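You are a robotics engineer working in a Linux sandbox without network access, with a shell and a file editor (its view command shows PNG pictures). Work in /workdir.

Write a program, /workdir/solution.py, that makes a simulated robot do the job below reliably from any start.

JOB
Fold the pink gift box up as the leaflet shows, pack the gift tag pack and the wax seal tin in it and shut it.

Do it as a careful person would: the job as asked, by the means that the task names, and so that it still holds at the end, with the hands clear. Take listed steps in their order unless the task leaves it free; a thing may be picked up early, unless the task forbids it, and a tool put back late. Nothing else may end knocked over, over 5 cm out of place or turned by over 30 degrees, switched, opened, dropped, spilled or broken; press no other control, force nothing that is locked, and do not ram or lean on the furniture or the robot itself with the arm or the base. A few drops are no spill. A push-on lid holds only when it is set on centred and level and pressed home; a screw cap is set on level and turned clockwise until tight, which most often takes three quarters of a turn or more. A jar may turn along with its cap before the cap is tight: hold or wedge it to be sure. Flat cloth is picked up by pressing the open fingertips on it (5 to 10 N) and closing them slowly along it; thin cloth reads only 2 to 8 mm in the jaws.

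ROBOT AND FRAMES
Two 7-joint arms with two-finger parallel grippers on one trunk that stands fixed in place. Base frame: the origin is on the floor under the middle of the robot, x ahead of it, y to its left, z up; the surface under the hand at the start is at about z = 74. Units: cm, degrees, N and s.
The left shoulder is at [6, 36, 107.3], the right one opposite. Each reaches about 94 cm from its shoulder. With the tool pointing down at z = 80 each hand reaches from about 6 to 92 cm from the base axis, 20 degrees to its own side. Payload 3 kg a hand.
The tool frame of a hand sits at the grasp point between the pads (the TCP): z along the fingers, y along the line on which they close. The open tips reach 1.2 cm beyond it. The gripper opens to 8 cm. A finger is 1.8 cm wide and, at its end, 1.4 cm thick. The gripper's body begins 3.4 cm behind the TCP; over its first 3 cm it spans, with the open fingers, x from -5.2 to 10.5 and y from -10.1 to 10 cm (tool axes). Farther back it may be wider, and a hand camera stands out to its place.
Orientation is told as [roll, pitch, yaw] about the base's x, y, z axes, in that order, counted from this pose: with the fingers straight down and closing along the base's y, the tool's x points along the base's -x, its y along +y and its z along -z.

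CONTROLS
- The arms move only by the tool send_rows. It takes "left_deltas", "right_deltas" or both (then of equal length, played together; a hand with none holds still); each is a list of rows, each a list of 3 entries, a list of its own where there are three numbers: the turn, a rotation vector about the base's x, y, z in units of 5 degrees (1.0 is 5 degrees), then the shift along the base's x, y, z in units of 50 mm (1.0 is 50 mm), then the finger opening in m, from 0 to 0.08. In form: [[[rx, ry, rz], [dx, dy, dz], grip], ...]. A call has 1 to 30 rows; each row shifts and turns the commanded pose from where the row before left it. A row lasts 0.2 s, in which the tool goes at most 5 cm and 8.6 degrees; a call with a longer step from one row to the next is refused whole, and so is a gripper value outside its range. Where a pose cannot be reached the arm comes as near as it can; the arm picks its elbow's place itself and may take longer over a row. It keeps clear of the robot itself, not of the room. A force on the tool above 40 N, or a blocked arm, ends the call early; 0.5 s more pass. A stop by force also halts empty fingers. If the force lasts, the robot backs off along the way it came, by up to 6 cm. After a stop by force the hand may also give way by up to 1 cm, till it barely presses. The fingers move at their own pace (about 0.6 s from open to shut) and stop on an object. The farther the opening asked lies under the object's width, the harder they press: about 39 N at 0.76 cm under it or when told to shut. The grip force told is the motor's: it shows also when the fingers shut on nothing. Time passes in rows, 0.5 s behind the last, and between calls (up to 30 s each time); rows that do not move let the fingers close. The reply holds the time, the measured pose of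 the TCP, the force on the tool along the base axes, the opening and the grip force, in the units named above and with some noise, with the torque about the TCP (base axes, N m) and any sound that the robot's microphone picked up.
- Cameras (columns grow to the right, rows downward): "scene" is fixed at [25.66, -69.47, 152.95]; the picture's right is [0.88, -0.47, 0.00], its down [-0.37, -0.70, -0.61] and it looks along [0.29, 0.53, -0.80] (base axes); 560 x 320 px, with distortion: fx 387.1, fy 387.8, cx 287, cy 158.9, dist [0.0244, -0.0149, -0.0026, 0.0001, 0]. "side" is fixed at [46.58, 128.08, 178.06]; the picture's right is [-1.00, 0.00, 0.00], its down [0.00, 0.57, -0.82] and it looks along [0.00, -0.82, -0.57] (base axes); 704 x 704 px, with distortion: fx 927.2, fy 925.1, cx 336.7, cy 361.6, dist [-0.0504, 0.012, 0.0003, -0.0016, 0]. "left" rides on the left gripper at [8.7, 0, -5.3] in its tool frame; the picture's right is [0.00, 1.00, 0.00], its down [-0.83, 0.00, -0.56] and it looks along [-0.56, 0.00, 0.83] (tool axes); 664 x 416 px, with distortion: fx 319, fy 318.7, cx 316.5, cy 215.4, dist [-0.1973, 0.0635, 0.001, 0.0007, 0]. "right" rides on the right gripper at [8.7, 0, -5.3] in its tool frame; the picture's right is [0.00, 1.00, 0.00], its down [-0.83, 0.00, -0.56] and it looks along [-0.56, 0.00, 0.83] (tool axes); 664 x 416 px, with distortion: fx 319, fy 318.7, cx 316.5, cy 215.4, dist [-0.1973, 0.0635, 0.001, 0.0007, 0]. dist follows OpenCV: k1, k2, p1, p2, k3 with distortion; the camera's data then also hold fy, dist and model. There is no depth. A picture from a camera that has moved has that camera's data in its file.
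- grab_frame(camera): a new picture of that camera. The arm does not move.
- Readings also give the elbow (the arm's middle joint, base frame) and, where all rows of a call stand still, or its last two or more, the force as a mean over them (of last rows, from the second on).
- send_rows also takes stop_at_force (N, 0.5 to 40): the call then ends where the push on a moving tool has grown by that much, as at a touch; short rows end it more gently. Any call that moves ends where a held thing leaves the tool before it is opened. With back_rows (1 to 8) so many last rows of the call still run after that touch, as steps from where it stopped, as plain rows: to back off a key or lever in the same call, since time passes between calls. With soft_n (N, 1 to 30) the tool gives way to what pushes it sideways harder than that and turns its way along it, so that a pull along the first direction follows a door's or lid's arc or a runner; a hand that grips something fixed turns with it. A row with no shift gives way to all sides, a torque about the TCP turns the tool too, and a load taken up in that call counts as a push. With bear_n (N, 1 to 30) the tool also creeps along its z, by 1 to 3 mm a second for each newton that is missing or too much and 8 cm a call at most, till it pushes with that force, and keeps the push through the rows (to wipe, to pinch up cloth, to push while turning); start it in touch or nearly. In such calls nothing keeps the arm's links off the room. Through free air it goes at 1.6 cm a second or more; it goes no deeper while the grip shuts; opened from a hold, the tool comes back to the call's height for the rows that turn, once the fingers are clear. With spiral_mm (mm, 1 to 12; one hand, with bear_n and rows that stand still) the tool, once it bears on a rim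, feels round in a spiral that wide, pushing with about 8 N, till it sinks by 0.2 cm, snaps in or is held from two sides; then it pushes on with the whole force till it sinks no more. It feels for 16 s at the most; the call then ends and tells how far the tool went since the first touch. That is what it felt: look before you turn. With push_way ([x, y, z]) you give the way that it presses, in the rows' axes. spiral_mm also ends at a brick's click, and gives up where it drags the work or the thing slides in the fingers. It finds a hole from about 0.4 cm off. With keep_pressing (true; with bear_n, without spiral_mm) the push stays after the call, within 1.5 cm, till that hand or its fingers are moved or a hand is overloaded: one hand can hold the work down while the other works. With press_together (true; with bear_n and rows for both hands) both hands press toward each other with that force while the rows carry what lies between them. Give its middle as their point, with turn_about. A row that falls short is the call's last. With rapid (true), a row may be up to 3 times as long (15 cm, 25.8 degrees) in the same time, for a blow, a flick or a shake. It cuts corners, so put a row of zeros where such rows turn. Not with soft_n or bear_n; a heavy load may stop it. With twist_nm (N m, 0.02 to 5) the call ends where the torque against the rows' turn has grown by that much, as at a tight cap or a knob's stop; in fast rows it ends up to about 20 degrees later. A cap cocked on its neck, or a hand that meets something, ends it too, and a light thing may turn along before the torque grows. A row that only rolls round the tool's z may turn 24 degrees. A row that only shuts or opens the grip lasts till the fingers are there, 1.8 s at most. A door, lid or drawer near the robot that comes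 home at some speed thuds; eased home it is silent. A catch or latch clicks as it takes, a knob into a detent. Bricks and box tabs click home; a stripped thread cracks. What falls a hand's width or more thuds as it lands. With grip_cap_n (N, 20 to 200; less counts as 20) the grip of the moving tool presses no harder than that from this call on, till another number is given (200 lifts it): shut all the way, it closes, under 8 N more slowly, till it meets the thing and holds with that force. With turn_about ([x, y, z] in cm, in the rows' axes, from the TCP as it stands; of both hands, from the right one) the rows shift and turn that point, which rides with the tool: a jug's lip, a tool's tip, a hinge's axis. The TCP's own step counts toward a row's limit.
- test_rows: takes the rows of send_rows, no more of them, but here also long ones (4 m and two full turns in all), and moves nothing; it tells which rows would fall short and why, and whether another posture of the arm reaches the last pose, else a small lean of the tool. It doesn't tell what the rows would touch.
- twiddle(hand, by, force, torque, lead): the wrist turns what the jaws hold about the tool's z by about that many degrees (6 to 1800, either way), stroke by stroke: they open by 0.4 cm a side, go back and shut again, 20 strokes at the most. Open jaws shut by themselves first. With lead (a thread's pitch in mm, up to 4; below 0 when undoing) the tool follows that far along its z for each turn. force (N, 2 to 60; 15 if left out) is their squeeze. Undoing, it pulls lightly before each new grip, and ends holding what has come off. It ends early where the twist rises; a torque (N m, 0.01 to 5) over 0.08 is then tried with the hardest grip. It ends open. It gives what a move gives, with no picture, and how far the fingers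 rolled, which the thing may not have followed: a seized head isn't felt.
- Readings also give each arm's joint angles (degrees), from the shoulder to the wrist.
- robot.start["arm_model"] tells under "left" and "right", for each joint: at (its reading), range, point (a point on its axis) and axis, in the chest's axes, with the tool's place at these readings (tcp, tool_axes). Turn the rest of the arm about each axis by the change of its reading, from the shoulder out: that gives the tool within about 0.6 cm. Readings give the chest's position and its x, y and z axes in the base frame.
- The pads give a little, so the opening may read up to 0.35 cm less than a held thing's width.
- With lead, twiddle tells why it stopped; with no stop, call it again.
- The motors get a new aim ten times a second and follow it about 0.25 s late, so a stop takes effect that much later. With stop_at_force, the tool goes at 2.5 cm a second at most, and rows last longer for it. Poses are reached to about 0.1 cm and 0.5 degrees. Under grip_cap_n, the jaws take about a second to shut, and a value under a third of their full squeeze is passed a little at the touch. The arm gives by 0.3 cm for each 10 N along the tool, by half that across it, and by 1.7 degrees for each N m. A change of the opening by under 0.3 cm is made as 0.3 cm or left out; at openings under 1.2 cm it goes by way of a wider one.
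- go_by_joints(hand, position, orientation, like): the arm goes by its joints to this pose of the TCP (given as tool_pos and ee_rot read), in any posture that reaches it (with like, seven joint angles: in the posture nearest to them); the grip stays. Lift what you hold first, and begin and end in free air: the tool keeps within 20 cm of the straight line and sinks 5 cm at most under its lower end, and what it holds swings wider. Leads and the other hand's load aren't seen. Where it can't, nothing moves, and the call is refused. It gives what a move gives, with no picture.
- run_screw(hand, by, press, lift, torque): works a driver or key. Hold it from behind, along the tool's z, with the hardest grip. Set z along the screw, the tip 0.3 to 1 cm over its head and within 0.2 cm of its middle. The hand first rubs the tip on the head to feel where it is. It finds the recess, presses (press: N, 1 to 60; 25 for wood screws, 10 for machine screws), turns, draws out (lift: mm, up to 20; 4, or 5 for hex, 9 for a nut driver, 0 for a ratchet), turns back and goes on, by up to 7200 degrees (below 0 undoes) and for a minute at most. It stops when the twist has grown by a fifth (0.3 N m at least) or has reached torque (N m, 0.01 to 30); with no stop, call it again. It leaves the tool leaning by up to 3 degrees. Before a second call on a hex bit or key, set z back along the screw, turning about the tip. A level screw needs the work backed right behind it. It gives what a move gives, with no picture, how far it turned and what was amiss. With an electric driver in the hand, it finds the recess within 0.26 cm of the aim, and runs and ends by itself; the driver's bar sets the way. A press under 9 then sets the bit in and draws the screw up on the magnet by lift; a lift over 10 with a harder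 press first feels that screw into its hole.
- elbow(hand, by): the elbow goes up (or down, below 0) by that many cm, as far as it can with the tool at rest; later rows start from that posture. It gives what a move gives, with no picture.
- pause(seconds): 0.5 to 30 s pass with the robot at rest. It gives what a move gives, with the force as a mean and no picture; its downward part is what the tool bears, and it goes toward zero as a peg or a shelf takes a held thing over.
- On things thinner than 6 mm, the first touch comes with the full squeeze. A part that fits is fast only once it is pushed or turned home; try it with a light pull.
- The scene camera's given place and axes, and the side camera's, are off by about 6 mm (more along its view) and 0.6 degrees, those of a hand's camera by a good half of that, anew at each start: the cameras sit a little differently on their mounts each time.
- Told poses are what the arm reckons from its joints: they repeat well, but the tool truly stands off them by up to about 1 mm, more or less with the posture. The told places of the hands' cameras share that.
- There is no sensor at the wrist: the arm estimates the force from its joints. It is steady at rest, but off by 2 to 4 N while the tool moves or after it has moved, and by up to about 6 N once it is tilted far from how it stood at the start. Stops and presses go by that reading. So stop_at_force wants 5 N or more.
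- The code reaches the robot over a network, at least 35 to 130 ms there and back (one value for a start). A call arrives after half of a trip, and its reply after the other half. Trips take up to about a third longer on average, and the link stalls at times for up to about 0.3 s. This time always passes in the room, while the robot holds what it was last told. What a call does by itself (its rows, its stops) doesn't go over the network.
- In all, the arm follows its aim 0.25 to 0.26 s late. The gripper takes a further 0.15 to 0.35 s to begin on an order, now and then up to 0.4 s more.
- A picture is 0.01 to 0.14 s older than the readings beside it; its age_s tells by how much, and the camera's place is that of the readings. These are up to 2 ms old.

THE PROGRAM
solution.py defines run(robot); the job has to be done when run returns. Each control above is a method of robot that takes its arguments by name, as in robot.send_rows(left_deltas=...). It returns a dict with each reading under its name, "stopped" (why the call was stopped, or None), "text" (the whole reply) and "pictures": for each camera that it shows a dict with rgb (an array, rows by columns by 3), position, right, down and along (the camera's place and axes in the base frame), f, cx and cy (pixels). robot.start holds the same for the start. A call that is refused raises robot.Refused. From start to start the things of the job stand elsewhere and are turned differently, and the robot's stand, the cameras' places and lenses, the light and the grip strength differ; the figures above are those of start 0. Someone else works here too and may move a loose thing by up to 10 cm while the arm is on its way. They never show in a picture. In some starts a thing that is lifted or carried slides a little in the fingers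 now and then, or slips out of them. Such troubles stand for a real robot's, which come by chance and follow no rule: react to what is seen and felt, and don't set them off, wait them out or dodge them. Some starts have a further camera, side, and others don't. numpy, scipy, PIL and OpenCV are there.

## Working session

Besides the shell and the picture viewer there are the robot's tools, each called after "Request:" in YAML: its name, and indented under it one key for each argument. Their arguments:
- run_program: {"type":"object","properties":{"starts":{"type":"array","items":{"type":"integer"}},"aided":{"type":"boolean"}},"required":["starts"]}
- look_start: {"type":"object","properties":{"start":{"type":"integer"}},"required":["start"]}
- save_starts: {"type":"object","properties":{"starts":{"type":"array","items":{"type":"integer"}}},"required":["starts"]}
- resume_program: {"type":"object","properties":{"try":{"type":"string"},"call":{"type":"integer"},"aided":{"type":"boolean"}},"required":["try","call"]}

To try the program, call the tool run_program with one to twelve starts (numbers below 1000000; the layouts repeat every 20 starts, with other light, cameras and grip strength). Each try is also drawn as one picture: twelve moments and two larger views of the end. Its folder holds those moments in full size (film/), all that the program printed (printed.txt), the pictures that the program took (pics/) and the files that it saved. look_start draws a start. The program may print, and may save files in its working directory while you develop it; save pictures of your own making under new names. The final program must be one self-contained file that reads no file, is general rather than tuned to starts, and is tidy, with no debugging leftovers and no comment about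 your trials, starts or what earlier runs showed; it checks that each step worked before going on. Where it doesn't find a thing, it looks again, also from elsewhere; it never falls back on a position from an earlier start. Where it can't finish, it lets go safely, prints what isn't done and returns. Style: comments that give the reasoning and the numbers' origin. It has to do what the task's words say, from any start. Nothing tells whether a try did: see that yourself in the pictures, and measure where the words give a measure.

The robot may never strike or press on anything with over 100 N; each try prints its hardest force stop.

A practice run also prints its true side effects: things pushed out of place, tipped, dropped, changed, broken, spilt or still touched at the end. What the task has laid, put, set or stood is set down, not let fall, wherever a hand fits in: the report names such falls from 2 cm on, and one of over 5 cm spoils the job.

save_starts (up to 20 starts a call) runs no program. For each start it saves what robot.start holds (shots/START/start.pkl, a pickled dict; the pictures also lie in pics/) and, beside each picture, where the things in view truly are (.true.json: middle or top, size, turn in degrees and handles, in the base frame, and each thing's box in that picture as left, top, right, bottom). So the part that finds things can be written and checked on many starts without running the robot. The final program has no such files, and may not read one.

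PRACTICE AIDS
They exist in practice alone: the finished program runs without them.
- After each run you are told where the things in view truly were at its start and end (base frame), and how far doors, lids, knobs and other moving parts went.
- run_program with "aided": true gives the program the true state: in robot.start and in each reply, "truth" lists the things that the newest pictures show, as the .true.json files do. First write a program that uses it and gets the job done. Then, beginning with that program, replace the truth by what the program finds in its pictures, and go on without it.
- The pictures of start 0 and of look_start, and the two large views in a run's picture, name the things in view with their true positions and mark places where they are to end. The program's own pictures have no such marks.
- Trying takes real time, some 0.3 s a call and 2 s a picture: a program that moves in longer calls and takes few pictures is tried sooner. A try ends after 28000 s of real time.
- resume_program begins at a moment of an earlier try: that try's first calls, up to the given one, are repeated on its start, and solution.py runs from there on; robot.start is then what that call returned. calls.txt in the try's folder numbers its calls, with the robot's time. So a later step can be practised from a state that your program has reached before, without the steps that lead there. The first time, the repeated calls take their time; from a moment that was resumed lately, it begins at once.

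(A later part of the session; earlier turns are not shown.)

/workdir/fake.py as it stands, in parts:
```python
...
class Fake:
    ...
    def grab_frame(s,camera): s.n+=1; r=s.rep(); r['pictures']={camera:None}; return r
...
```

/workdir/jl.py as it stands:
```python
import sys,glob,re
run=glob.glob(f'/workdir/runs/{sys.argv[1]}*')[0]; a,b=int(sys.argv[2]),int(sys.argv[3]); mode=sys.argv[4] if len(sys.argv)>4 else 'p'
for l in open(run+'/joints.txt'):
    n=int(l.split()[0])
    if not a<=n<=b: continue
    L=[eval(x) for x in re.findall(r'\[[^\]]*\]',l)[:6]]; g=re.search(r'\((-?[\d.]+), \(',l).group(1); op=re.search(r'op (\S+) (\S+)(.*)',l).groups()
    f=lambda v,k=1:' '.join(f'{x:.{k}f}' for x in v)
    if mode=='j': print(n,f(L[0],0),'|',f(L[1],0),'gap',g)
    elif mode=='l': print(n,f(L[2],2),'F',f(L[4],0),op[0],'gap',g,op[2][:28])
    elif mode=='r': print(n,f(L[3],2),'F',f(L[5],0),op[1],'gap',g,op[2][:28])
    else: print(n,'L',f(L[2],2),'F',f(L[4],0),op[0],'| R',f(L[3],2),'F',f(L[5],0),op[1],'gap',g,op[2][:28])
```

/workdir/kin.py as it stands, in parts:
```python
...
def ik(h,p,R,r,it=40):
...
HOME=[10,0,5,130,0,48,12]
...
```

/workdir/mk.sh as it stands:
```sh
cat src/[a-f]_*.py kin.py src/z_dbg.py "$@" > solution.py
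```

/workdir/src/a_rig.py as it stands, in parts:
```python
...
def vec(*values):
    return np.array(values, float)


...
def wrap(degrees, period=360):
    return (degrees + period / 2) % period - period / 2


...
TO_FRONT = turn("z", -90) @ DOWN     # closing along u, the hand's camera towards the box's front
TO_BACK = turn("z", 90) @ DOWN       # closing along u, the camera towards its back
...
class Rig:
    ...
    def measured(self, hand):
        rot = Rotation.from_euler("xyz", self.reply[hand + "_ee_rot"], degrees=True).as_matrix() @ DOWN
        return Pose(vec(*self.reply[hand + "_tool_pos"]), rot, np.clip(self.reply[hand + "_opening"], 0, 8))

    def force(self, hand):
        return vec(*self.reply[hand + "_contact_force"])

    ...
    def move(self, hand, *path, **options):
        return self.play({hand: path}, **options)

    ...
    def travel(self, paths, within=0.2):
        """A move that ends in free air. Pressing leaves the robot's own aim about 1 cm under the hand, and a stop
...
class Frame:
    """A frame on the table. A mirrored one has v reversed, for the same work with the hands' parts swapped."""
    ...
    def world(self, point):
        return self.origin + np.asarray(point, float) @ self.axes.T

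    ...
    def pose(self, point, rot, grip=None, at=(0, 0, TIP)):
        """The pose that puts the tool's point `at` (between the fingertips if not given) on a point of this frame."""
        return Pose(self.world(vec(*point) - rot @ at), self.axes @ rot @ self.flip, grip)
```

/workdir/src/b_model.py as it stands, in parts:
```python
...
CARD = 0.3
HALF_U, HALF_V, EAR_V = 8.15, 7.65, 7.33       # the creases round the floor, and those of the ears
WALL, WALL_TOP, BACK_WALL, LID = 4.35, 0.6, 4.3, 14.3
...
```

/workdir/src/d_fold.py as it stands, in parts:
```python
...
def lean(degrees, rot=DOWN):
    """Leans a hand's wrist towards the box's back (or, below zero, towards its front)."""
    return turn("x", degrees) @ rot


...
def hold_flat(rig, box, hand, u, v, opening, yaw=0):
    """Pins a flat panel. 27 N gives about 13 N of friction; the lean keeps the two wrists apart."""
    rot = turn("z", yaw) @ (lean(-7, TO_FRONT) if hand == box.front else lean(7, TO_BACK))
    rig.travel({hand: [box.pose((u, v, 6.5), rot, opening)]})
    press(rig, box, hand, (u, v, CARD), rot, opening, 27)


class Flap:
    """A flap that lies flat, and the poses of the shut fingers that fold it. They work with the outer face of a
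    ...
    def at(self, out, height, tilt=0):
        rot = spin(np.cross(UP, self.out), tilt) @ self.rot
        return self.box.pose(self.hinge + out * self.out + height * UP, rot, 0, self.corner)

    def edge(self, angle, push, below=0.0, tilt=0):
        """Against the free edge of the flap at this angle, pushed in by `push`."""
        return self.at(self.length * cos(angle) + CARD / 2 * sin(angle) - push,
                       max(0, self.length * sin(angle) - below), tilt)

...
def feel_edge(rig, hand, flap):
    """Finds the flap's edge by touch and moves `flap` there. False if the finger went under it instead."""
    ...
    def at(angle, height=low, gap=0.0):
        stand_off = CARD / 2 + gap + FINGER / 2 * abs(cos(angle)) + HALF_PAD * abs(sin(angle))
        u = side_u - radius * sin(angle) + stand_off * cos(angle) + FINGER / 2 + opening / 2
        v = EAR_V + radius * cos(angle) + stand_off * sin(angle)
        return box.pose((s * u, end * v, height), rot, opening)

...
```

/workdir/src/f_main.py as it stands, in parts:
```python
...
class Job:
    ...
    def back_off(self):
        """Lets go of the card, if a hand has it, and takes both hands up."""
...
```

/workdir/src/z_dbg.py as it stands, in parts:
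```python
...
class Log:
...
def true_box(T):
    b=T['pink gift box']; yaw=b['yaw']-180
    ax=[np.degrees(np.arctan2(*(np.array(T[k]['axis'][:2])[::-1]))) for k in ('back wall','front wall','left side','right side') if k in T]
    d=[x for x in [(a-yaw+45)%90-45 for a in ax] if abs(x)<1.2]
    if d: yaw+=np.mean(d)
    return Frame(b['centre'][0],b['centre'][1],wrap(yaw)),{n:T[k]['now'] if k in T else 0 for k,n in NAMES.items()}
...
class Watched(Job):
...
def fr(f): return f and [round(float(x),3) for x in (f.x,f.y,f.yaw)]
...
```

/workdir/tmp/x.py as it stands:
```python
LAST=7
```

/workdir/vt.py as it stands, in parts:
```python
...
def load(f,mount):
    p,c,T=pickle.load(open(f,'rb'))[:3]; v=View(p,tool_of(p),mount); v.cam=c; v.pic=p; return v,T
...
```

```bash
cd /workdir && python jl.py 109_start236 57 128 p | cut -c1-130; python jl.py 109_start236 60 70 j
```

```text
57 L 50.41 -18.19 83.25 F -1 2 0 7.02 | R 36.39 -30.86 83.36 F -1 1 0 0.0 gap 6.6  
58 L 50.42 -18.20 83.23 F -1 1 1 7.02 | R 36.62 -30.73 83.21 F -1 1 -0 0.0 gap 6.0  
59 L 50.43 -18.24 81.81 F -1 0 1 7.02 | R 36.60 -30.74 83.22 F -2 1 0 0.0 gap 6.3  
60 L 50.40 -18.21 75.61 F -2 1 6 7.02 | R 36.61 -30.74 83.22 F -2 1 -0 0.0 gap 7.7  
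61 L 50.42 -18.24 75.57 F -8 8 26 7.02 | R 36.57 -30.72 83.24 F -2 1 -0 0.0 gap 7.7  
62 L 50.43 -18.28 75.57 F -9 10 28 7.02 | R 36.47 -28.89 81.73 F -1 -2 1 0.0 gap 5.7  
63 L 50.44 -18.29 75.57 F -6 5 27 7.02 | R 36.45 -28.91 75.49 F -1 -0 16 0.0 gap 4.7  
64 L 50.44 -18.29 75.57 F -6 5 27 7.02 | R 33.94 -28.92 75.33 F -1 1 2 0.0 gap 5.9  
65 L 50.48 -18.32 75.57 F -5 5 27 7.02 | R 34.91 -28.94 75.37 F -2 2 1 0.0 gap 5.9  stopped in row 13 (right ha
66 L 50.50 -18.33 75.57 F -5 5 27 7.02 | R 34.91 -28.93 75.37 F -2 2 1 0.0 gap 5.8  stopped in row 3 (right han
67 L 50.67 -18.33 75.56 F -4 7 27 7.02 | R 36.13 -29.00 77.78 F -1 1 -0 0.0 gap 5.3  
68 L 50.67 -18.34 75.56 F -3 6 27 7.02 | R 42.32 -28.82 76.54 F -1 -0 -0 0.0 gap 2.5  
69 L 50.68 -18.35 75.56 F -3 6 27 7.02 | R 42.31 -28.82 76.53 F -2 0 -0 0.0 gap 2.5  
70 L 50.68 -18.36 75.56 F -4 6 26 7.02 | R 36.92 -28.96 81.81 F -1 -0 0 0.0 gap 5.6  
71 L 50.44 -18.23 85.84 F -1 4 0 7.02 | R 36.95 -28.93 87.17 F -0 1 0 0.0 gap 4.6  
72 L 50.43 -18.20 87.26 F -0 1 -0 7.02 | R 36.95 -28.93 87.17 F -0 1 0 0.0 gap 4.7  
73 L 53.48 20.02 110.05 F -1 1 -2 7.99 | R 53.56 -24.16 110.01 F -2 0 0 7.97 gap 23.1  
74 L 53.49 20.03 110.05 F -1 1 -1 7.99 | R 53.46 -24.05 109.98 F 1 0 1 7.97 gap 23.1  
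77 L 50.76 -18.18 83.32 F -1 -1 0 6.99 | R 36.89 -30.79 83.24 F 0 0 1 0.0 gap 6.3  
78 L 50.71 -18.18 81.81 F 0 2 1 6.99 | R 36.89 -30.80 83.24 F 0 0 1 0.0 gap 6.3  
79 L 50.70 -18.17 75.61 F -1 1 5 6.99 | R 36.89 -30.79 83.24 F 0 0 -0 0.0 gap 7.6  
80 L 50.74 -18.22 75.57 F -6 9 28 6.99 | R 36.85 -30.77 83.27 F 0 0 -0 0.0 gap 7.6  
81 L 50.74 -18.22 75.57 F -6 9 28 6.99 | R 36.73 -29.03 81.75 F -0 0 0 0.0 gap 5.7  
82 L 50.75 -18.24 75.55 F -5 8 27 6.99 | R 36.77 -29.07 75.52 F 0 -1 10 0.0 gap 4.9  
83 L 50.75 -18.24 75.55 F -6 6 27 6.99 | R 34.29 -29.14 75.41 F -1 1 -0 0.0 gap 5.9  
84 L 50.76 -18.24 75.55 F -6 7 27 6.99 | R 34.26 -29.11 75.36 F -1 1 -0 0.0 gap 5.9  
85 L 50.78 -18.26 75.55 F -6 7 28 6.99 | R 35.19 -29.10 75.35 F -2 0 0 0.0 gap 5.9  stopped in row 13 (right ha
86 L 50.84 -18.28 75.56 F -4 4 27 6.99 | R 35.32 -29.16 75.38 F -1 -1 -0 0.0 gap 5.9  stopped in row 5 (right han
87 L 50.97 -18.31 75.61 F -3 2 5 6.99 | R 35.53 -29.18 75.28 F -0 0 -0 0.0 gap 5.8  stopped in row 8 (left hand
88 L 50.94 -18.29 87.15 F -2 -0 1 6.99 | R 35.54 -29.20 75.27 F -0 0 -0 0.0 gap 6.3  
89 L 50.98 -18.28 87.19 F -1 2 0 6.99 | R 35.56 -29.21 87.18 F 0 0 -1 0.0 gap 5.8  
90 L 50.89 -18.36 87.20 F -1 2 3 6.99 | R 35.53 -29.21 87.19 F 0 0 -1 0.0 gap 5.7  
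91 L 53.37 19.95 110.01 F -1 -0 -2 7.99 | R 53.56 -24.06 110.01 F -1 -1 -0 7.99 gap 23.0  
92 L 53.38 19.91 110.01 F -1 -1 -0 7.99 | R 53.51 -24.03 110.02 F 0 -0 -1 7.99 gap 22.9  
95 L 50.86 -18.30 83.22 F -1 1 -1 6.99 | R 37.39 -31.15 83.28 F -0 -0 1 0.0 gap 6.2  
96 L 50.90 -18.29 81.79 F -2 1 1 6.99 | R 37.39 -31.15 83.28 F -0 -0 1 0.0 gap 6.3  
97 L 50.95 -18.30 75.61 F -0 1 4 6.99 | R 37.39 -31.15 83.28 F -0 -0 0 0.0 gap 7.7  
98 L 50.99 -18.35 75.57 F -6 10 28 6.99 | R 37.35 -31.13 83.31 F -0 -0 0 0.0 gap 7.7  
99 L 51.00 -18.35 75.57 F -4 8 27 6.99 | R 37.28 -29.36 81.70 F -1 0 1 0.0 gap 5.7  
100 L 51.01 -18.37 75.57 F -5 9 27 6.99 | R 37.27 -29.41 75.48 F -3 -0 14 0.0 gap 4.8  
101 L 51.02 -18.37 75.57 F -6 8 28 6.99 | R 34.77 -29.52 75.32 F -0 -0 0 0.0 gap 6.1  
102 L 51.05 -18.39 75.57 F -5 7 27 6.99 | R 35.70 -29.48 75.36 F -1 -1 -0 0.0 gap 6.0  stopped in row 13 (right ha
103 L 51.06 -18.41 75.58 F -5 7 26 6.99 | R 35.73 -29.48 75.34 F -1 -1 -0 0.0 gap 5.9  stopped in row 5 (right han
104 L 51.13 -18.42 75.63 F -2 1 1 7.02 | R 36.05 -29.52 75.26 F -1 -0 0 0.0 gap 5.8  stopped in row 8 (left hand
105 L 51.14 -18.48 87.18 F -1 0 -1 6.99 | R 36.04 -29.53 75.26 F -1 -0 0 0.0 gap 6.4  
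106 L 51.17 -18.55 87.11 F -2 1 1 6.99 | R 35.95 -29.58 87.16 F -1 -0 1 0.0 gap 5.1  
107 L 51.12 -18.51 87.17 F -0 0 -0 6.99 | R 35.97 -29.52 87.19 F -0 0 1 0.0 gap 5.1  
108 L 53.56 19.85 109.95 F -1 1 -3 7.99 | R 53.46 -24.06 110.10 F 0 -1 0 7.99 gap 20.5  
109 L 53.47 19.96 109.95 F -0 2 0 7.99 | R 53.44 -24.05 110.05 F 0 -0 1 7.99 gap 21.9  
110 L 53.48 19.96 109.94 F -2 0 -1 7.99 | R 53.52 -23.98 109.97 F 1 -1 0 7.99 gap 22.8  
113 L 51.36 -18.23 83.22 F -1 1 1 7.02 | R 37.88 -31.38 83.26 F 0 2 0 0.0 gap 6.3  
114 L 51.34 -18.32 81.74 F -2 -0 1 7.02 | R 37.89 -31.36 83.24 F -0 2 0 0.0 gap 6.4  
115 L 51.39 -18.33 75.62 F 0 3 4 6.99 | R 37.89 -31.37 83.24 F -0 2 0 0.0 gap 7.7  
116 L 51.41 -18.37 75.58 F -4 11 26 6.99 | R 37.86 -31.35 83.27 F -0 2 0 0.0 gap 7.7  
117 L 51.41 -18.38 75.56 F -5 13 29 6.99 | R 37.65 -29.64 81.76 F -1 1 -0 0.0 gap 5.9  
118 L 51.42 -18.39 75.56 F -3 10 26 6.99 | R 37.72 -29.68 75.51 F 0 -1 10 0.0 gap 4.9  
119 L 51.42 -18.40 75.56 F -3 10 26 6.99 | R 35.19 -29.81 75.39 F -1 -0 -0 0.0 gap 6.0  
120 L 51.45 -18.42 75.56 F -3 9 26 6.99 | R 36.17 -29.71 75.38 F -0 -0 -1 0.0 gap 6.0  stopped in row 14 (right ha
121 L 51.45 -18.44 75.58 F -2 9 26 6.99 | R 36.20 -29.69 75.40 F 0 -1 -1 0.0 gap 6.0  stopped in row 5 (right han
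122 L 51.57 -18.46 75.57 F 1 6 26 6.99 | R 37.14 -29.74 77.71 F -7 -2 -2 0.0 gap 5.5  
123 L 51.61 -18.48 75.56 F 0 6 28 6.99 | R 43.48 -29.26 77.18 F -6 1 22 0.0 gap 2.6  
124 L 51.61 -18.50 75.56 F 0 6 27 6.99 | R 43.65 -29.26 76.89 F -1 1 10 0.0 gap 2.5  
125 L 51.61 -18.51 75.56 F 0 6 28 7.02 | R 38.25 -29.64 81.88 F -0 -0 -0 0.0 gap 5.5  
126 L 51.31 -18.22 85.70 F 2 2 -2 7.02 | R 38.25 -29.65 87.25 F 0 -0 -1 0.0 gap 4.8  
127 L 51.39 -18.42 87.30 F 0 -1 0 7.02 | R 38.30 -29.68 87.23 F -0 -0 -0 0.0 gap 4.6  
128 L 53.43 19.93 110.10 F -1 1 -2 7.99 | R 53.52 -24.12 110.03 F 0 0 1 7.99 gap 23.1  
60 8 70 53 88 -63 49 -8 | -36 -7 53 171 23 14 -98 gap 7.7
61 8 70 52 88 -63 49 -9 | -36 -7 53 171 24 14 -98 gap 7.7
62 8 70 52 88 -63 49 -9 | -46 -0 60 171 2 10 -80 gap 5.7
63 8 70 52 88 -63 49 -9 | -13 20 10 159 -73 4 -23 gap 4.7
64 8 70 52 88 -63 49 -9 | -10 19 6 161 -84 2 -12 gap 5.9
65 8 70 52 88 -62 49 -9 | -11 20 7 160 -79 2 -16 gap 5.9
66 8 70 52 88 -62 49 -9 | -10 20 7 160 -79 2 -16 gap 5.8
67 8 70 52 87 -62 49 -8 | -21 13 20 165 -57 6 -37 gap 5.3
68 8 70 52 87 -62 49 -8 | -22 20 22 155 -51 10 -43 gap 2.5
69 8 70 52 87 -62 49 -9 | -22 20 22 155 -51 10 -43 gap 2.5
70 8 70 52 87 -62 49 -9 | -46 -0 59 170 1 10 -80 gap 5.6
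```

```bash
cd /workdir && cat vt.py | head -40; cat kin.py; ls shots/0 shots/0/pics 2>/dev/null
```

```text
import sys,pickle,glob,time
FAKE=False
exec(''.join(open(f).read() for f in sorted(glob.glob('/workdir/src/[a-f]_*.py')))+open('/workdir/kin.py').read()+open('/workdir/src/z_dbg.py').read())
def tool_of(p):
    A=np.array([p[k] for k in ('right','down','along')]); C=np.array([[0,1,0],[-.829,0,-.559],[-.559,0,.829]])
    rot=A.T@C; return Pose(np.array(p['position'])-rot@vec(8.7,0,-5.3),rot,8)
def load(f,mount):
    p,c,T=pickle.load(open(f,'rb'))[:3]; v=View(p,tool_of(p),mount); v.cam=c; v.pic=p; return v,T
def draw(v,box,angles):
    p=v.pic; lens=np.array([[p['f'],0,p['cx']],[0,p['fy'],p['cy']],[0,0,1]]); st=lens.copy(); st[:2,2]=v.centre
    m=cv2.initUndistortRectifyMap(lens,np.array(p['dist']),None,st,v.seen.shape[::-1],cv2.CV_32FC1); im=cv2.remap(np.ascontiguousarray(p['rgb'][:,:,::-1]),*m,1)
    im[~v.seen]//=2
    im[v.pink&~ndimage.binary_erosion(v.pink)]=(0,255,0)
    if box:
        c=[box.world(s) for s in slabs(angles)]
        for s,f in zip(c,v.faces(c)): cv2.polylines(im,[np.int32(16*v.pixels(s[f]))],True,(255,0,0),1,cv2.LINE_AA,4)
    return im
def sheet(ims,cols=3,sc=1,name='/workdir/tmp/m.png'):
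    ims=[cv2.resize(i,None,fx=sc,fy=sc,interpolation=cv2.INTER_AREA) for i in ims]
    while len(ims)%cols: ims.append(ims[0]*0)
    cv2.imwrite(name,np.vstack([np.hstack(ims[k:k+cols]) for k in range(0,len(ims),cols)]))
def rep(tag,box,ang,q,T,names):
    tb,ta=true_box(T); e=tb.local(box.origin)
    print(tag,f'du {e[0]:.2f} dv {e[1]:.2f} dyaw {wrap(box.yaw-tb.yaw):.1f} q {q:.2f}',' '.join(f'{short(n)}={ang[n]:.0f}/{ta[n]:.0f}' for n in ta if n in names or abs(ang[n]-ta[n])>6))
import numpy as np
from scipy.spatial.transform import Rotation as Rot
DH=[(0,33.3,0),(0,0,-90),(0,31.6,90),(8.25,0,90),(-8.25,38.4,-90),(0,0,90),(8.8,0,90)]
MIR=np.diag([1.,-1,1])
QLO=np.array([-164,-99,-164,6,-164,-33,-209.]); QHI=np.array([164,99,164,174,164,179,119.])
def frames(r):
    q=np.radians([r[0],r[1],r[2],-r[3],r[4],180-r[5],r[6]+45])
    T=np.eye(4); T[:3,3]=[6,-36,74]; out=[]
    for (a,d,al),t in zip(DH,q):
        ca,sa,c,s=np.cos(np.radians(al)),np.sin(np.radians(al)),np.cos(t),np.sin(t)
        T=T@np.array([[c,-s,0,a],[s*ca,c*ca,-sa,-d*sa],[s*sa,c*sa,ca,d*ca],[0,0,0,1]]); out.append(T)
    c,s=np.cos(np.radians(135)),np.sin(np.radians(135))
    out.append(T@np.array([[c,-s,0,0],[s,c,0,0],[0,0,1,20.7],[0,0,0,1]]))
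    return out
SG=np.array([1,1,1,-1,1,-1,1.])
def ik(h,p,R,r,it=40):
    p=np.array(p,float)
    if h=='left': p=MIR@p; R=MIR@R@MIR
    r=np.array(r,float)
    for _ in range(it):
        F=frames(r); T=F[-1]
        e=np.r_[p-T[:3,3],20*Rot.from_matrix(R@T[:3,:3].T).as_rotvec()]
        if np.linalg.norm(e)<.02: break
        J=np.array([np.r_[np.cross(f[:3,2],T[:3,3]-f[:3,3]),20*f[:3,2]]*s for f,s in zip(F,SG)]).T
        e*=min(1,6/np.linalg.norm(e))
        W=np.array([1,1,.1,1,1,1,1]); r=np.clip(r+np.degrees(W*(J.T@np.linalg.solve((J*W)@J.T+.5*np.eye(6),e))),QLO,QHI)
    return r,np.linalg.norm(e)
def line(a,b,r,n): return [(*p,r) for p in np.linspace(a,b,n)]
SPH={2:line((0,0,-10),(0,0,-6),6,2)+line((8.25,2,0),(8.25,6,0),5.6,2)+[(4,3,-3,6)],
   3:line((0,0,2),(0,0,6),5.6,2)+line((-8.25,6,0),(-8.25,9.5,0),6,2)+[(-4,3,3,6)],
   4:line((0,0,-23),(0,3,-18),5.5,2)+line((0,7,-14),(0,9.5,-5),3.6,4)+[(0,4,0,5.4),(0,8,0,5)],
   5:[(0,0,0,5.2),(4.4,0,0.5,5)]+line((8.8,-1,0),(8.8,4,0),4.6,3),
   6:[(0,0,6.5,4.6),(3.5,3.5,8,2.5),(5.5,5.5,8.5,2.2)],
   7:line((0,-8,-5.7),(0,8,-5.7),2.5,7)+line((0,-8,-8),(0,8,-8),2.5,7)+[(-3.7,0,-5.5,2.3),(-3.7,0,-7.3,2.3),(8.9,0,-6.2,2.5),(4,0,-8.3,1),(6,0,-7.5,1)]}
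def spheres(h,r,g=0):
    F=frames(r); out=[]; names=[]
    for k,L in SPH.items():
        if k==7: L=L+[(0,s*(g/2+.7),.4,1.2) for s in(-1,1)]+[(0,s*(g/2+1.6),-1.8,1.5) for s in(-1,1)]
        L=np.array(L); out.append(np.c_[L[:,:3]@F[k][:3,:3].T+F[k][:3,3],L[:,3]]); names+=[(k+1,i) for i in range(len(L))]
    S=np.vstack(out)
    if h=='left': S[:,1]*=-1
    return S,names
def gap(rl,rr,gl=0,gr=0):
    A,na=spheres('left',rl,gl); Bs,nb=spheres('right',rr,gr)
    D=np.linalg.norm(A[:,None,:3]-Bs[None,:,:3],axis=2)-A[:,None,3]-Bs[None,:,3]
    i,j=np.unravel_index(D.argmin(),D.shape); return round(float(D[i,j]),1),na[i],nb[j]
HOME=[10,0,5,130,0,48,12]
def check(pl,Rl,pr,Rr,gl=0,gr=0):
    rl,el=ik('left',pl,Rl,HOME,200); rr,er=ik('right',pr,Rr,HOME,200)
    return gap(rl,rr,gl,gr),rl.round(),rr.round(),round(el,2),round(er,2)
def swivel(q,F=None):
    F=F or frames(q); S=F[1][:3,3]; E=F[3][:3,3]; W=F[4][:3,3]; a=(W-S)/np.linalg.norm(W-S); up=np.array([0,0,1.])-a*a[2]; up/=np.linalg.norm(up)
    e=E-S; return np.degrees(np.arctan2(e@np.cross(a,up),e@up))
def iks(h,p,R,r,sw,it=40):
    p=np.array(p,float)
    if h=='left': p=MIR@p; R=MIR@R@MIR
    r=np.array(r,float)
    for _ in range(it):
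        F=frames(r); T=F[-1]; s0=swivel(r,F)
        e=np.r_[p-T[:3,3],20*Rot.from_matrix(R@T[:3,:3].T).as_rotvec(),.02*(sw-s0)]
        if np.linalg.norm(e)<.02: break
        J=np.array([np.r_[np.cross(f[:3,2],T[:3,3]-f[:3,3]),20*f[:3,2]]*s for f,s in zip(F,SG)]).T
        J=np.vstack([J,[.02*(swivel(r+.1*np.eye(7)[i])-s0)/np.radians(.1) if i<4 else 0 for i in range(7)]])
        e*=min(1,6/np.linalg.norm(e))
        r=np.clip(r+np.degrees(J.T@np.linalg.solve(J@J.T+.05*np.eye(7),e)),QLO,QHI)
    return r,np.linalg.norm(e[:6])
shots/0:
pics
start.pkl

shots/0/pics:
000_left.json
000_left.png
000_left.true.json
000_right.json
000_right.png
000_right.true.json
000_scene.json
000_scene.png
000_scene.true.json
000_side.json
000_side.png
000_side.true.json
```

```bash
cd /workdir && cat > tmp/fs.py <<'E'
exec(open('vt.py').read())
import json,os
L={}
for k in range(20):
    for f in glob.glob(f'shots/{k}/pics/*.true.json'):
        T=json.load(open(f)); T=T if isinstance(T,list) else T.get('things',T)
        for t in T:
            if t['name']=='pink gift box': L[k]=Frame(*t['centre'][:2],wrap(t['yaw']-180))
for k,b in sorted(L.items(),key=lambda kb:wrap(kb[1].yaw,180)):
    s=-1; yaw=wrap(b.yaw,180); out=f'{k:2d} {b.x:.0f} {b.y:5.0f} {b.yaw:5.0f} {"M" if yaw<0 else "N"}'
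    for m in (False,True):
        box=Frame(b.x,b.y,yaw,m); fl=Flap(box,(-HALF_U,-6.2),(-1,0),WALL,TO_BACK)
        p=fl.at(WALL+.7,0); h=box.pose((2.2,4,CARD),lean(-7,TO_FRONT),7)
        q,e=ik(box.back,p.pos,p.rot,[-31.8,46.8,44.4,134.3,-61.0,49.2,8.0] if 0 else HOME,200); q2,e2=ik(box.front,h.pos,h.rot,HOME,200)
        sh=vec(6,36 if m else -36); 
        out+=f' | {box.back[0]} at {p.pos[0]:.0f} {p.pos[1]:4.0f} d={np.linalg.norm(p.pos[:2]-sh):.0f} j4={q[3]:.0f} j6={q[5]:3.0f} hold d={np.linalg.norm(h.pos[:2]-sh*(1,-1)):.0f}'
    print(out)
E
python tmp/fs.py; grep -h -A3 "== 1 fold_first_side" runs/08[0-3]_*/printed.txt runs/097*/printed.txt | grep -c "^\[" ; for r in runs/0[78][0-9]_start* runs/097*; do n=$(awk '/== 1 fold_first/{f=1;next} /^==/{f=0} f&&/^\[/{c++} END{print c+0}' $r/printed.txt); [ "$n" -gt 0 ] && echo -n "${r:5} $n; "; done
```

```text
14 55   -16   -40 M | r at 40  -12 d=42 j4=150 j6=  7 hold d=73 | l at 48   -2 d=57 j4=121 j6= 24 hold d=50
 1 45   -22   -34 M | r at 30  -19 d=29 j4=171 j6= -8 hold d=71 | l at 37   -9 d=54 j4=125 j6= 21 hold d=40
11 53   -15   -32 M | r at 37  -13 d=39 j4=154 j6=  5 hold d=71 | l at 44   -2 d=54 j4=127 j6= 21 hold d=49
15 44    -6   -32 M | r at 29   -3 d=40 j4=153 j6=  6 hold d=58 | l at 35    7 d=41 j4=150 j6=  7 hold d=46
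 0 47   -14   -27 M | r at 31  -13 d=34 j4=162 j6= -1 hold d=65 | l at 37   -2 d=49 j4=136 j6= 15 hold d=45
 6 52   -13   -25 M | r at 36  -13 d=38 j4=156 j6=  3 hold d=68 | l at 41   -2 d=51 j4=132 j6= 18 hold d=49
 2 44    -8   -22 M | r at 28   -8 d=35 j4=160 j6=  0 hold d=58 | l at 32    3 d=42 j4=148 j6=  8 hold d=45
 7 43   -19   -22 M | r at 27  -19 d=27 j4=174 j6=-10 hold d=66 | l at 32   -7 d=50 j4=133 j6= 17 hold d=39
18 46   -18   -21 M | r at 30  -19 d=30 j4=170 j6= -7 hold d=67 | l at 35   -7 d=52 j4=130 j6= 19 hold d=43
12 43   -28   -16 M | r at 27  -30 d=22 j4=174 j6=-17 hold d=73 | l at 31  -18 d=59 j4=115 j6= 27 hold d=38
19 47   -23    -7 M | r at 32  -28 d=27 j4=173 j6=-10 hold d=71 | l at 33  -15 d=58 j4=117 j6= 25 hold d=43
 3 45   -12    -2 M | r at 30  -18 d=31 j4=168 j6= -6 hold d=60 | l at 31   -5 d=48 j4=138 j6= 14 hold d=46
 4 48    -8     0 N | r at 33  -14 d=35 j4=160 j6=  0 hold d=59 | l at 33   -2 d=46 j4=141 j6= 13 hold d=50
16 48   -22     2 N | r at 34  -29 d=29 j4=171 j6= -8 hold d=70 | l at 34  -17 d=59 j4=115 j6= 27 hold d=46
 9 48   -14     4 N | r at 34  -21 d=31 j4=166 j6= -4 hold d=63 | l at 33   -9 d=52 j4=130 j6= 19 hold d=48
10 48   -16  -174 N | r at 34  -24 d=31 j4=168 j6= -6 hold d=65 | l at 33  -12 d=55 j4=125 j6= 22 hold d=47
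13 48   -18     6 N | r at 34  -26 d=30 j4=169 j6= -7 hold d=66 | l at 33  -13 d=56 j4=122 j6= 23 hold d=46
 5 42   -17    21 N | r at 31  -28 d=26 j4=174 j6=-11 hold d=61 | l at 27  -16 d=56 j4=122 j6= 23 hold d=43
17 42   -12    31 N | r at 32  -24 d=29 j4=171 j6= -8 hold d=56 | l at 26  -14 d=54 j4=127 j6= 20 hold d=45
 8 44   -26    68 N | r at 45  -42 d=39 j4=154 j6=  5 hold d=68 | l at 33  -37 d=78 j4=51 j6= 58 hold d=44
21
077_start101 1; 077_start102 1; 077_start105 1; 077_start107 1; 082_start109 1; 082_start111 1; 082_start112 1; 082_start114 1; 083_start115 1; 083_start116 1; 083_start118 1; 083_start119 1; 083_start132 1; 097_start229 1; 097_start232 1; 
```

```bash
cd /workdir && cat > tmp/rz.py <<'E'
def run(robot):
    R=Log(robot); job=Watched(R); rig=job.rig
    R.grab_frame(camera='right'); R.grab_frame(camera='scene')
    box,a=true_box(R.T); rig.told[BACK]=rig.told[BACK]._replace(grip=0); print(fr(box))
    flap = Flap(box, (-HALF_U, -6.2), (-1, 0), WALL, TO_BACK)
    d=(rig.told[BACK].pos - flap.edge(0, 0).pos)@box.axes; flap.hinge=flap.hinge+vec(d[0]-0.08,d[1],LOW); print('hinge',flap.hinge)
    push=0.6
    P=[flap.at(flap.length - share * push, DIP) for share in (-0.1, 0.6, 0.9)]+[flap.edge(a, push) for a in (0, 1, 3, 6, 10,15,25,35)]
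    for p in P:
        try: rig.move(BACK,p)
        except Hitch as h: print(h); break
        R.grab_frame(camera='right'); b,a=true_box(R.T)
        print(p.pos[[0,2]],rig.measured(BACK).pos[[0,2]],rig.force(BACK).round(),rig.reply['right_ee_rot'],'L',rig.measured(FRONT).pos[[0,2]],rig.force(FRONT).round(),round(a['side',-1]),np.round(rig.reply['right_joint angles'][3:6]))
E
echo 'LOW=0.11; DIP=-0.15' > tmp/x.py; sh mk.sh tmp/rz.py tmp/x.py
```

```text
(no output)
```

Request:
resume_program:
  try: "109_start236"
  call: 86
  aided: true

```text
start 236: the program ran to its end; ended at 150 s after 5 calls; force stops 1, the hardest at 40 N; side effects: gift box is still touched; picture: runs/110_start236/film.png
truly, at the start (base frame, cm): pink gift box middle [48.4, -22.3, 74.1], turned -178.0 degrees; gift tag pack middle [39.9, 14.1, 74.8], turned 163.0 degrees; pink gift box inside top [48.4, -22.5, 74.3], turned -178.0 degrees; wax seal tin middle [51.6, 13.7, 74.8], turned -76.0 degrees; pink gift box back wall middle [48.7, -32.1, 74.1], turned to -0.0 degrees (shut 90.0, open 0.0); pink gift box right back ear middle [38.4, -32.3, 74.1], turned to 0.0 degrees (shut 90.0, open 0.0); pink gift box right side middle [38.1, -22.6, 74.1], turned to 0.0 degrees (shut 90.0, open 0.0); pink gift box lid middle [48.9, -41.4, 74.1], turned to 0.0 degrees (shut 90.0, open 0.0); pink gift box right lid wing middle [39.6, -42.0, 74.1], turned to 0.0 degrees (shut 90.0, open 0.0); pink gift box left back ear middle [58.9, -31.8, 74.1], turned to 0.0 degrees (shut 90.0, open 0.0); pink gift box left side middle [58.7, -22.0, 74.1], turned to 0.0 degrees (shut 90.0, open 0.0); pink gift box front wall middle [48.1, -12.5, 74.1], turned to -0.0 degrees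 (shut 90.0, open 0.0); iron type holder middle [64.0, 4.0, 75.0], turned -90.0 degrees; pink gift box right front ear middle [37.8, -12.5, 74.1], turned to -0.0 degrees (shut 90.0, open 0.0); pink gift box wall top middle [48.1, -10.0, 74.1], turned to -0.0 degrees (shut 90.0, open 0.0); pink gift box left lid wing middle [58.2, -41.5, 74.1], turned to 0.0 degrees (shut 90.0, open 0.0)
truly, at the end (base frame, cm): pink gift box middle [49.3, -22.4, 74.1], turned -176.0 degrees; gift tag pack middle [42.1, 41.1, 74.8], turned -90.0 degrees; pink gift box inside top [49.3, -22.6, 74.3], turned -176.0 degrees; wax seal tin middle [54.2, 38.9, 74.8], turned -75.0 degrees; pink gift box right back ear middle [39.7, -32.8, 74.2], turned to 0.2 degrees (shut 90.0, open 0.0); pink gift box front wall middle [48.7, -12.6, 74.2], turned to 0.1 degrees (shut 90.0, open 0.0); pink gift box right side middle [39.0, -23.1, 74.2], turned to 0.0 degrees (shut 90.0, open 0.0); pink gift box wall top middle [48.5, -10.1, 74.2], turned to 0.0 degrees (shut 90.0, open 0.0); pink gift box left side middle [59.6, -21.7, 74.2], turned to 0.1 degrees (shut 90.0, open 0.0); pink gift box left front ear middle [58.9, -11.7, 74.2], turned to 0.1 degrees (shut 90.0, open 0.0); pink gift box inner wall middle [48.3, -7.7, 74.2], turned to -0.0 degrees (shut 90.0, open 0.0); pink gift box right front ear middle [38.4, -13.1, 74.2], turned to 0.1 degrees (shut 90.0, open 0.0); pink gift box back wall middle [49.9, -32.2, 74.1], turned to 0.0 degrees (shut 90.0, open 0.0); pink gift box right lid wing middle [41.3, -42.4, 74.1], turned to 0.0 degrees (shut 90.0, open 0.0); pink gift box left back ear middle [60.2, -31.5, 74.2], turned to 0.0 degrees (shut 90.0, open 0.0); pink gift box lid middle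 [50.6, -41.5, 74.1], turned to 0.0 degrees (shut 90.0, open 0.0)
truly, parts that move: pink gift box back wall turns from 90 (shut) to 0 (open) degrees: -0 at the start, -0 to -0 on the way, 0 at the end; pink gift box right back ear turns from 90 (shut) to 0 (open) degrees: 0 at the start, 0 to 0.2 on the way, 0.2 at the end; pink gift box right side turns from 90 (shut) to 0 (open) degrees: 0 at the start, -0.1 to 0.7 on the way, 0 at the end; pink gift box lid turns from 90 (shut) to 0 (open) degrees: 0 at the start, 0 to 0 on the way, 0 at the end; pink gift box right lid wing turns from 90 (shut) to 0 (open) degrees: 0 at the start, 0 to 0 on the way, 0 at the end; pink gift box left back ear turns from 90 (shut) to 0 (open) degrees: 0 at the start, 0 to 0 on the way, 0 at the end; pink gift box left side turns from 90 (shut) to 0 (open) degrees: 0 at the start, 0 to 0.1 on the way, 0.1 at the end; pink gift box front wall turns from 90 (shut) to 0 (open) degrees: -0 at the start, -0 to 0.1 on the way, 0.1 at the end
[48.8, -22.5, 2.291]
hinge [-8.12 -6.13  0.11]
[35.18 75.21] [35.2  75.23] [ 1. -1.  1.] [0.1, 0.0, 92.2] L [50.83 75.59] [-4.  4. 27.] 0 [159. -82.   5.]
stopped in row 1 (right hand): the force on the tool passed its limit at 40 N (the readings are from after the stop)
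```

```bash
cd /workdir && cat > tmp/rz.py <<'E'
def truth(R):
    for c in ('scene','left','right'): R.grab_frame(camera=c)
    return true_box(R.T)
def trial(job,mirrored,variant,s=-1):
    rig=job.rig; R=rig.robot; b0,a=truth(R); box=Frame(b0.x,b0.y,wrap(b0.yaw,180),mirrored); hand=box.back
    rig.travel({box.front: [box.pose((-2.2 * s, 4, 8), lean(-7, TO_FRONT), 7)], box.back: [box.pose((12 * s, -8, 8), TO_BACK, 0)]})
    out=''
    try:
        hold_flat(rig, box, box.front, -2.2 * s, 4, 7)
        flap=Flap(box, (HALF_U * s, -6.2), (s, 0), WALL, TO_BACK)
        rig.travel({hand: [flap.at(WALL - 1.8, 6.5)]})
        if not feel_edge(rig,hand,flap): out+=' noedge'
        out+=f' z{rig.measured(hand).pos[2]-75.25:.2f} low{flap.hinge[2]:.2f}'
        rig.move(hand,*variant(flap),*[flap.edge(a, 0.6) for a in (1, 3, 6, 10,13)])
        R.grab_frame(camera=hand); b,a=true_box(R.T); out+=f' ang {a["side",s]:.0f} F{rig.force(hand)[0]:.0f}'
        rig.move(hand,flap.at(WALL+1,2))
    except Hitch as h: out+=' '+str(h)[11:30]
    job.back_off(); b,a=truth(R)
    print(variant.__name__,'M' if mirrored else 'N',out,f'slid {b.x-b0.x:.1f} {b.yaw-b0.yaw:.1f} rest {a["side",s]:.1f}',flush=True)
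def old(f): return [f.edge(0,s*0.6) for s in (0.6,0.9,0.9)]
def dip(f): return [f.at(f.length - s * 0.6, -0.15) for s in (-0.1, -0.1, 0.6, 0.9, 0.9)]+[f.edge(0,0.6)]
def soft(f): return [f.at(f.length - s * 0.6, -0.03) for s in (-0.1, -0.1, -0.1, 0.2, 0.45, 0.7, 0.9, 0.9)]
def run(robot):
    job=Watched(Log(robot))
    for m,v in PLAN: trial(job,m,v)
E
echo 'PLAN=[(False,v) for v in (old,soft,old,soft,old,soft)]+[(True,v) for v in (old,soft,dip)*2]' > tmp/x.py; sh mk.sh tmp/rz.py tmp/x.py
```

```text
(no output)
```

Request:
resume_program:
  try: "109_start236"
  call: 56
  aided: true

```text
start 236: the program crashed; ended at 109 s after 27 calls; force stops 1, the hardest at 40 N; side effects: none; picture: runs/111_start236/film.png
truly, at the start (base frame, cm): pink gift box middle [48.4, -22.3, 74.1], turned -178.0 degrees; gift tag pack middle [39.9, 14.1, 74.8], turned 163.0 degrees; pink gift box inside top [48.4, -22.5, 74.3], turned -178.0 degrees; wax seal tin middle [51.6, 13.7, 74.8], turned -76.0 degrees; pink gift box back wall middle [48.7, -32.1, 74.1], turned to -0.0 degrees (shut 90.0, open 0.0); pink gift box right back ear middle [38.4, -32.3, 74.1], turned to 0.0 degrees (shut 90.0, open 0.0); pink gift box right side middle [38.1, -22.6, 74.1], turned to 0.0 degrees (shut 90.0, open 0.0); pink gift box lid middle [48.9, -41.4, 74.1], turned to 0.0 degrees (shut 90.0, open 0.0); pink gift box right lid wing middle [39.6, -42.0, 74.1], turned to 0.0 degrees (shut 90.0, open 0.0); pink gift box left back ear middle [58.9, -31.8, 74.1], turned to 0.0 degrees (shut 90.0, open 0.0); pink gift box left side middle [58.7, -22.0, 74.1], turned to 0.0 degrees (shut 90.0, open 0.0); pink gift box front wall middle [48.1, -12.5, 74.1], turned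 to -0.0 degrees (shut 90.0, open 0.0); iron type holder middle [64.0, 4.0, 75.0], turned -90.0 degrees; pink gift box right front ear middle [37.8, -12.5, 74.1], turned to -0.0 degrees (shut 90.0, open 0.0); pink gift box wall top middle [48.1, -10.0, 74.1], turned to -0.0 degrees (shut 90.0, open 0.0); pink gift box left lid wing middle [58.2, -41.5, 74.1], turned to 0.0 degrees (shut 90.0, open 0.0)
truly, at the end (base frame, cm): pink gift box middle [48.6, -22.5, 74.1], turned -178.0 degrees; gift tag pack middle [42.1, 41.1, 74.8], turned -90.0 degrees; pink gift box inside top [48.6, -22.6, 74.3], turned -178.0 degrees; wax seal tin middle [54.2, 38.9, 74.8], turned -75.0 degrees; pink gift box right back ear middle [38.7, -32.6, 74.2], turned to 0.1 degrees (shut 90.0, open 0.0); pink gift box right side middle [38.3, -22.8, 74.1], turned to -0.1 degrees (shut 90.0, open 0.0); pink gift box front wall middle [48.2, -12.6, 74.2], turned to 0.0 degrees (shut 90.0, open 0.0); pink gift box right lid wing middle [40.0, -42.2, 74.2], turned to 0.0 degrees (shut 90.0, open 0.0); pink gift box back wall middle [49.0, -32.3, 74.2], turned to 0.1 degrees (shut 90.0, open 0.0); pink gift box wall top middle [48.1, -10.2, 74.2], turned to -0.0 degrees (shut 90.0, open 0.0); pink gift box left side middle [58.9, -22.1, 74.2], turned to 0.0 degrees (shut 90.0, open 0.0); pink gift box left front ear middle [58.5, -12.0, 74.2], turned to 0.0 degrees (shut 90.0, open 0.0); pink gift box inner wall middle [48.0, -7.7, 74.2], turned to -0.0 degrees (shut 90.0, open 0.0); pink gift box lid middle [49.3, -41.6, 74.2], turned to -0.1 degrees (shut 90.0, open 0.0); pink gift box right front ear middle [37.9, -12.8, 74.2], turned to 0.1 degrees (shut 90.0, open 0.0); pink gift box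 left back ear middle [59.2, -31.8, 74.2], turned to 0.1 degrees (shut 90.0, open 0.0)
truly, parts that move: pink gift box back wall turns from 90 (shut) to 0 (open) degrees: -0 at the start, -0 to 0.1 on the way, 0.1 at the end; pink gift box right back ear turns from 90 (shut) to 0 (open) degrees: 0 at the start, 0 to 0.2 on the way, 0.1 at the end; pink gift box right side turns from 90 (shut) to 0 (open) degrees: 0 at the start, -0.1 to 10.7 on the way, -0.1 at the end; pink gift box lid turns from 90 (shut) to 0 (open) degrees: 0 at the start, -0.1 to 0 on the way, -0.1 at the end; pink gift box right lid wing turns from 90 (shut) to 0 (open) degrees: 0 at the start, 0 to 0 on the way, 0 at the end; pink gift box left back ear turns from 90 (shut) to 0 (open) degrees: 0 at the start, 0 to 0.1 on the way, 0.1 at the end; pink gift box left side turns from 90 (shut) to 0 (open) degrees: 0 at the start, 0 to 0 on the way, 0 at the end; pink gift box front wall turns from 90 (shut) to 0 (open) degrees: -0 at the start, -0 to -0 on the way, 0 at the end
   19 right handrm can't take that pose from this posture; short by 1.1 cm and 0.0 degrees)
   20 right handow 1: the arm would meet the robot's body; short by 3.9 cm and 0.0 degrees)
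old N  z0.15 low0.12 ang 11 F-7 slid 0.3 0.6 rest 0.0
Traceback (most recent call last):
  File "solution.py", line 1545, in run
    for m,v in PLAN: trial(job,m,v)
                     ~~~~~^^^^^^^^^
  File "solution.py", line 1526, in trial
    rig.travel({box.front: [box.pose((-2.2 * s, 4, 8), lean(-7, TO_FRONT), 7)], box.back: [box.pose((12 * s, -8, 8), TO_BACK, 0)]})
    ~~~~~~~~~~^^^^^^^^^^^^^^^^^^^^^^^^^^^^^^^^^^^^^^^^^^^^^^^^^^^^^^^^^^^^^^^^^^^^^^^^^^^^^^^^^^^^^^^^^^^^^^^^^^^^^^^^^^^^^^^^^^^^^
  File "solution.py", line 130, in travel
    self.play(paths)
    ~~~~~~~~~^^^^^^^
  File "solution.py", line 115, in play
    raise Hitch(why.split(";")[0])
<run_path>.Hitch: stopped in row 2 (right hand): the force on the tool passed its limit at 40 N (the readings are from after the stop)
```

```bash
cd /workdir && python jl.py 082_start112 60 68 p | cut -c1-140; python jl.py 082_start112 64 67 j; cat > tmp/fs2.py <<'E'
exec(open('tmp/fs.py').read().split('for k,b in sorted')[0])
for k,b in sorted(L.items(),key=lambda kb:wrap(kb[1].yaw,180)):
    yaw=wrap(b.yaw,180); out=f'{k:2d} {b.x:.0f} {b.y:4.0f} {b.yaw:4.0f}'
    obs=set()
    for f in glob.glob(f'shots/{k}/pics/*.true.json'):
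        T=json.load(open(f)); T=T if isinstance(T,list) else T.get('things',T)
        for t in T:
            if 'gift' not in t['name'] and 'wax seal' not in t['name'] and 'centre' in t: obs.add((t['name'][:6],round(t['centre'][0]),round(t['centre'][1]),tuple(round(x) for x in t.get('size',[]))))
    for s in (-1,1):
      for m in (False,True):
        box=Frame(b.x,b.y,yaw,m); p=box.world((s*14.5,-6.2,0))[:2]; h=box.world((-2.2*s,4,0))[:2]; sh=vec(6,36 if m else -36)
        out+=f' |{"nf"[s>0]}{box.back[0].upper()} {p[0]:.0f},{p[1]:3.0f} d{np.linalg.norm(p-sh):.0f} h{np.linalg.norm(h-sh*(1,-1)):.0f}'
    print(out,[o for o in obs if o[1]<75])
E
python tmp/fs2.py
```

```text
60 L 53.49 19.95 109.93 F 0 -1 0 7.96 | R 53.49 -24.08 110.07 F 4 4 -2 8.0 gap 23.0  
63 L 44.93 37.84 104.88 F 2 -1 -0 7.96 | R 53.53 -24.09 110.07 F 3 5 -2 8.0 gap 50.7  
64 L 45.14 38.16 105.04 F 1 -1 -1 7.96 | R 53.53 -24.11 110.07 F 3 5 -2 8.0 gap 50.9  
65 L 45.08 38.16 104.97 F -1 -1 -0 7.96 | R 35.16 -25.80 81.78 F 1 3 -4 3.52 gap 54.4  
66 L 45.09 38.11 105.00 F 1 -1 -2 7.96 | R 35.00 -25.77 81.29 F 2 2 -5 3.52 gap 54.4  stopped in row 1 (right han
67 L 45.08 38.14 105.00 F 0 -1 -2 7.96 | R 34.99 -25.75 81.30 F 1 3 -4 3.52 gap 54.4  
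68 L 45.11 38.15 104.98 F -0 -2 -2 7.96 | R 35.07 -25.82 87.24 F 1 5 -4 3.52 gap 54.2  
64 -105 69 117 143 -56 88 -47 | -80 47 111 123 -44 81 -42 gap 50.9
65 -105 69 117 143 -56 88 -47 | -79 7 88 170 -35 12 -31 gap 54.4
66 -105 69 117 143 -56 88 -47 | -67 6 77 170 -32 10 -33 gap 54.4
67 -105 69 117 143 -56 88 -47 | -67 6 77 170 -32 10 -33 gap 54.4
14 55  -16  -40 |nR 40,-12 d42 h73 |nL 48, -2 d57 h50 |fR 62,-30 d56 h69 |fL 70,-21 d86 h48 [('iron t', 74, 4, (21, 8, 2))]
 1 45  -22  -34 |nR 30,-19 d29 h71 |nL 37, -9 d54 h40 |fR 54,-36 d48 h67 |fL 61,-25 d82 h37 [('iron t', 64, 4, (21, 8, 2))]
11 53  -15  -32 |nR 37,-13 d39 h71 |nL 44, -2 d54 h50 |fR 62,-28 d57 h66 |fL 69,-18 d82 h47 [('iron t', 69, 9, (21, 8, 2))]
15 44   -6  -32 |nR 29, -3 d40 h58 |nL 35,  7 d41 h46 |fR 53,-19 d50 h54 |fL 60, -8 d70 h44 [('iron t', 64, 14, (21, 8, 2))]
 0 47  -14  -27 |nR 31,-13 d34 h65 |nL 37, -2 d49 h45 |fR 57,-26 d52 h61 |fL 63,-15 d76 h42 [('roller', 69, -46, (19, 3, 5)), ('iron t', 69, 4, (21, 8, 2))]
 6 52  -13  -25 |nR 36,-13 d38 h68 |nL 41, -2 d51 h49 |fR 62,-25 d57 h64 |fL 67,-14 d79 h46 []
 2 44   -8  -22 |nR 28, -8 d35 h58 |nL 32,  3 d42 h45 |fR 55,-19 d51 h54 |fL 59, -8 d69 h42 [('iron t', 64, 9, (21, 8, 2)), ('roller', 64, -41, (19, 3, 5))]
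 7 43  -19  -22 |nR 27,-19 d27 h66 |nL 32, -7 d50 h39 |fR 54,-30 d48 h62 |fL 59,-18 d76 h36 [('iron t', 64, 4, (21, 8, 2)), ('roller', 64, -46, (19, 3, 5))]
18 46  -18  -21 |nR 30,-19 d30 h67 |nL 35, -7 d52 h43 |fR 57,-29 d52 h63 |fL 62,-18 d77 h39 [('iron t', 69, -1, (21, 8, 2)), ('roller', 69, -51, (19, 3, 5))]
12 43  -28  -16 |nR 27,-30 d22 h73 |nL 31,-18 d59 h38 |fR 55,-38 d49 h69 |fL 58,-26 d81 h34 [('iron t', 64, -1, (21, 8, 2))]
19 47  -23   -7 |nR 32,-28 d27 h71 |nL 33,-15 d58 h44 |fR 61,-31 d55 h68 |fL 62,-19 d79 h39 [('iron t', 69, -1, (21, 8, 2))]
 3 45  -12   -2 |nR 30,-18 d31 h60 |nL 31, -5 d48 h46 |fR 59,-19 d56 h57 |fL 60, -6 d68 h42 [('roller', 64, -41, (19, 3, 5))]
 4 48   -8    0 |nR 33,-14 d35 h59 |nL 33, -2 d46 h50 |fR 62,-14 d60 h56 |fL 62, -2 d68 h46 []
16 48  -22    2 |nR 34,-29 d29 h70 |nL 34,-17 d59 h46 |fR 63,-28 d58 h68 |fL 63,-16 d77 h41 [('iron t', 64, 4, (21, 8, 2)), ('roller', 64, -46, (19, 3, 5))]
 9 48  -14    4 |nR 34,-21 d32 h63 |nL 33, -9 d52 h48 |fR 63,-19 d59 h60 |fL 62, -7 d70 h44 []
10 48  -16 -174 |nR 34,-24 d31 h65 |nL 33,-12 d55 h47 |fR 63,-21 d59 h63 |fL 62, -9 d71 h43 [('iron t', 64, 9, (21, 8, 2))]
13 48  -18    6 |nR 34,-26 d30 h66 |nL 33,-13 d56 h47 |fR 63,-23 d58 h64 |fL 61,-10 d72 h42 [('iron t', 64, -1, (21, 8, 2))]
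 5 42  -17   21 |nR 31,-28 d27 h61 |nL 27,-16 d56 h43 |fR 58,-17 d56 h60 |fL 54, -6 d63 h39 [('iron t', 64, 9, (21, 8, 2))]
17 42  -12   31 |nR 32,-24 d29 h56 |nL 26,-14 d54 h45 |fR 57, -9 d58 h55 |fL 51,  1 d57 h41 [('roller', 64, -41, (19, 3, 5))]
 8 44  -26   68 |nR 45,-42 d39 h69 |nL 33,-37 d78 h44 |fR 56,-15 d54 h71 |fL 44,-10 d60 h42 [('roller', 64, -56, (19, 3, 5)), ('iron t', 64, -6, (21, 8, 2))]
```

```bash
cd /workdir && echo 'PLAN=[(True,v) for v in (old,soft,dip)*4]' > tmp/x.py; sh mk.sh tmp/rz.py tmp/x.py
```

```text
(no output)
```

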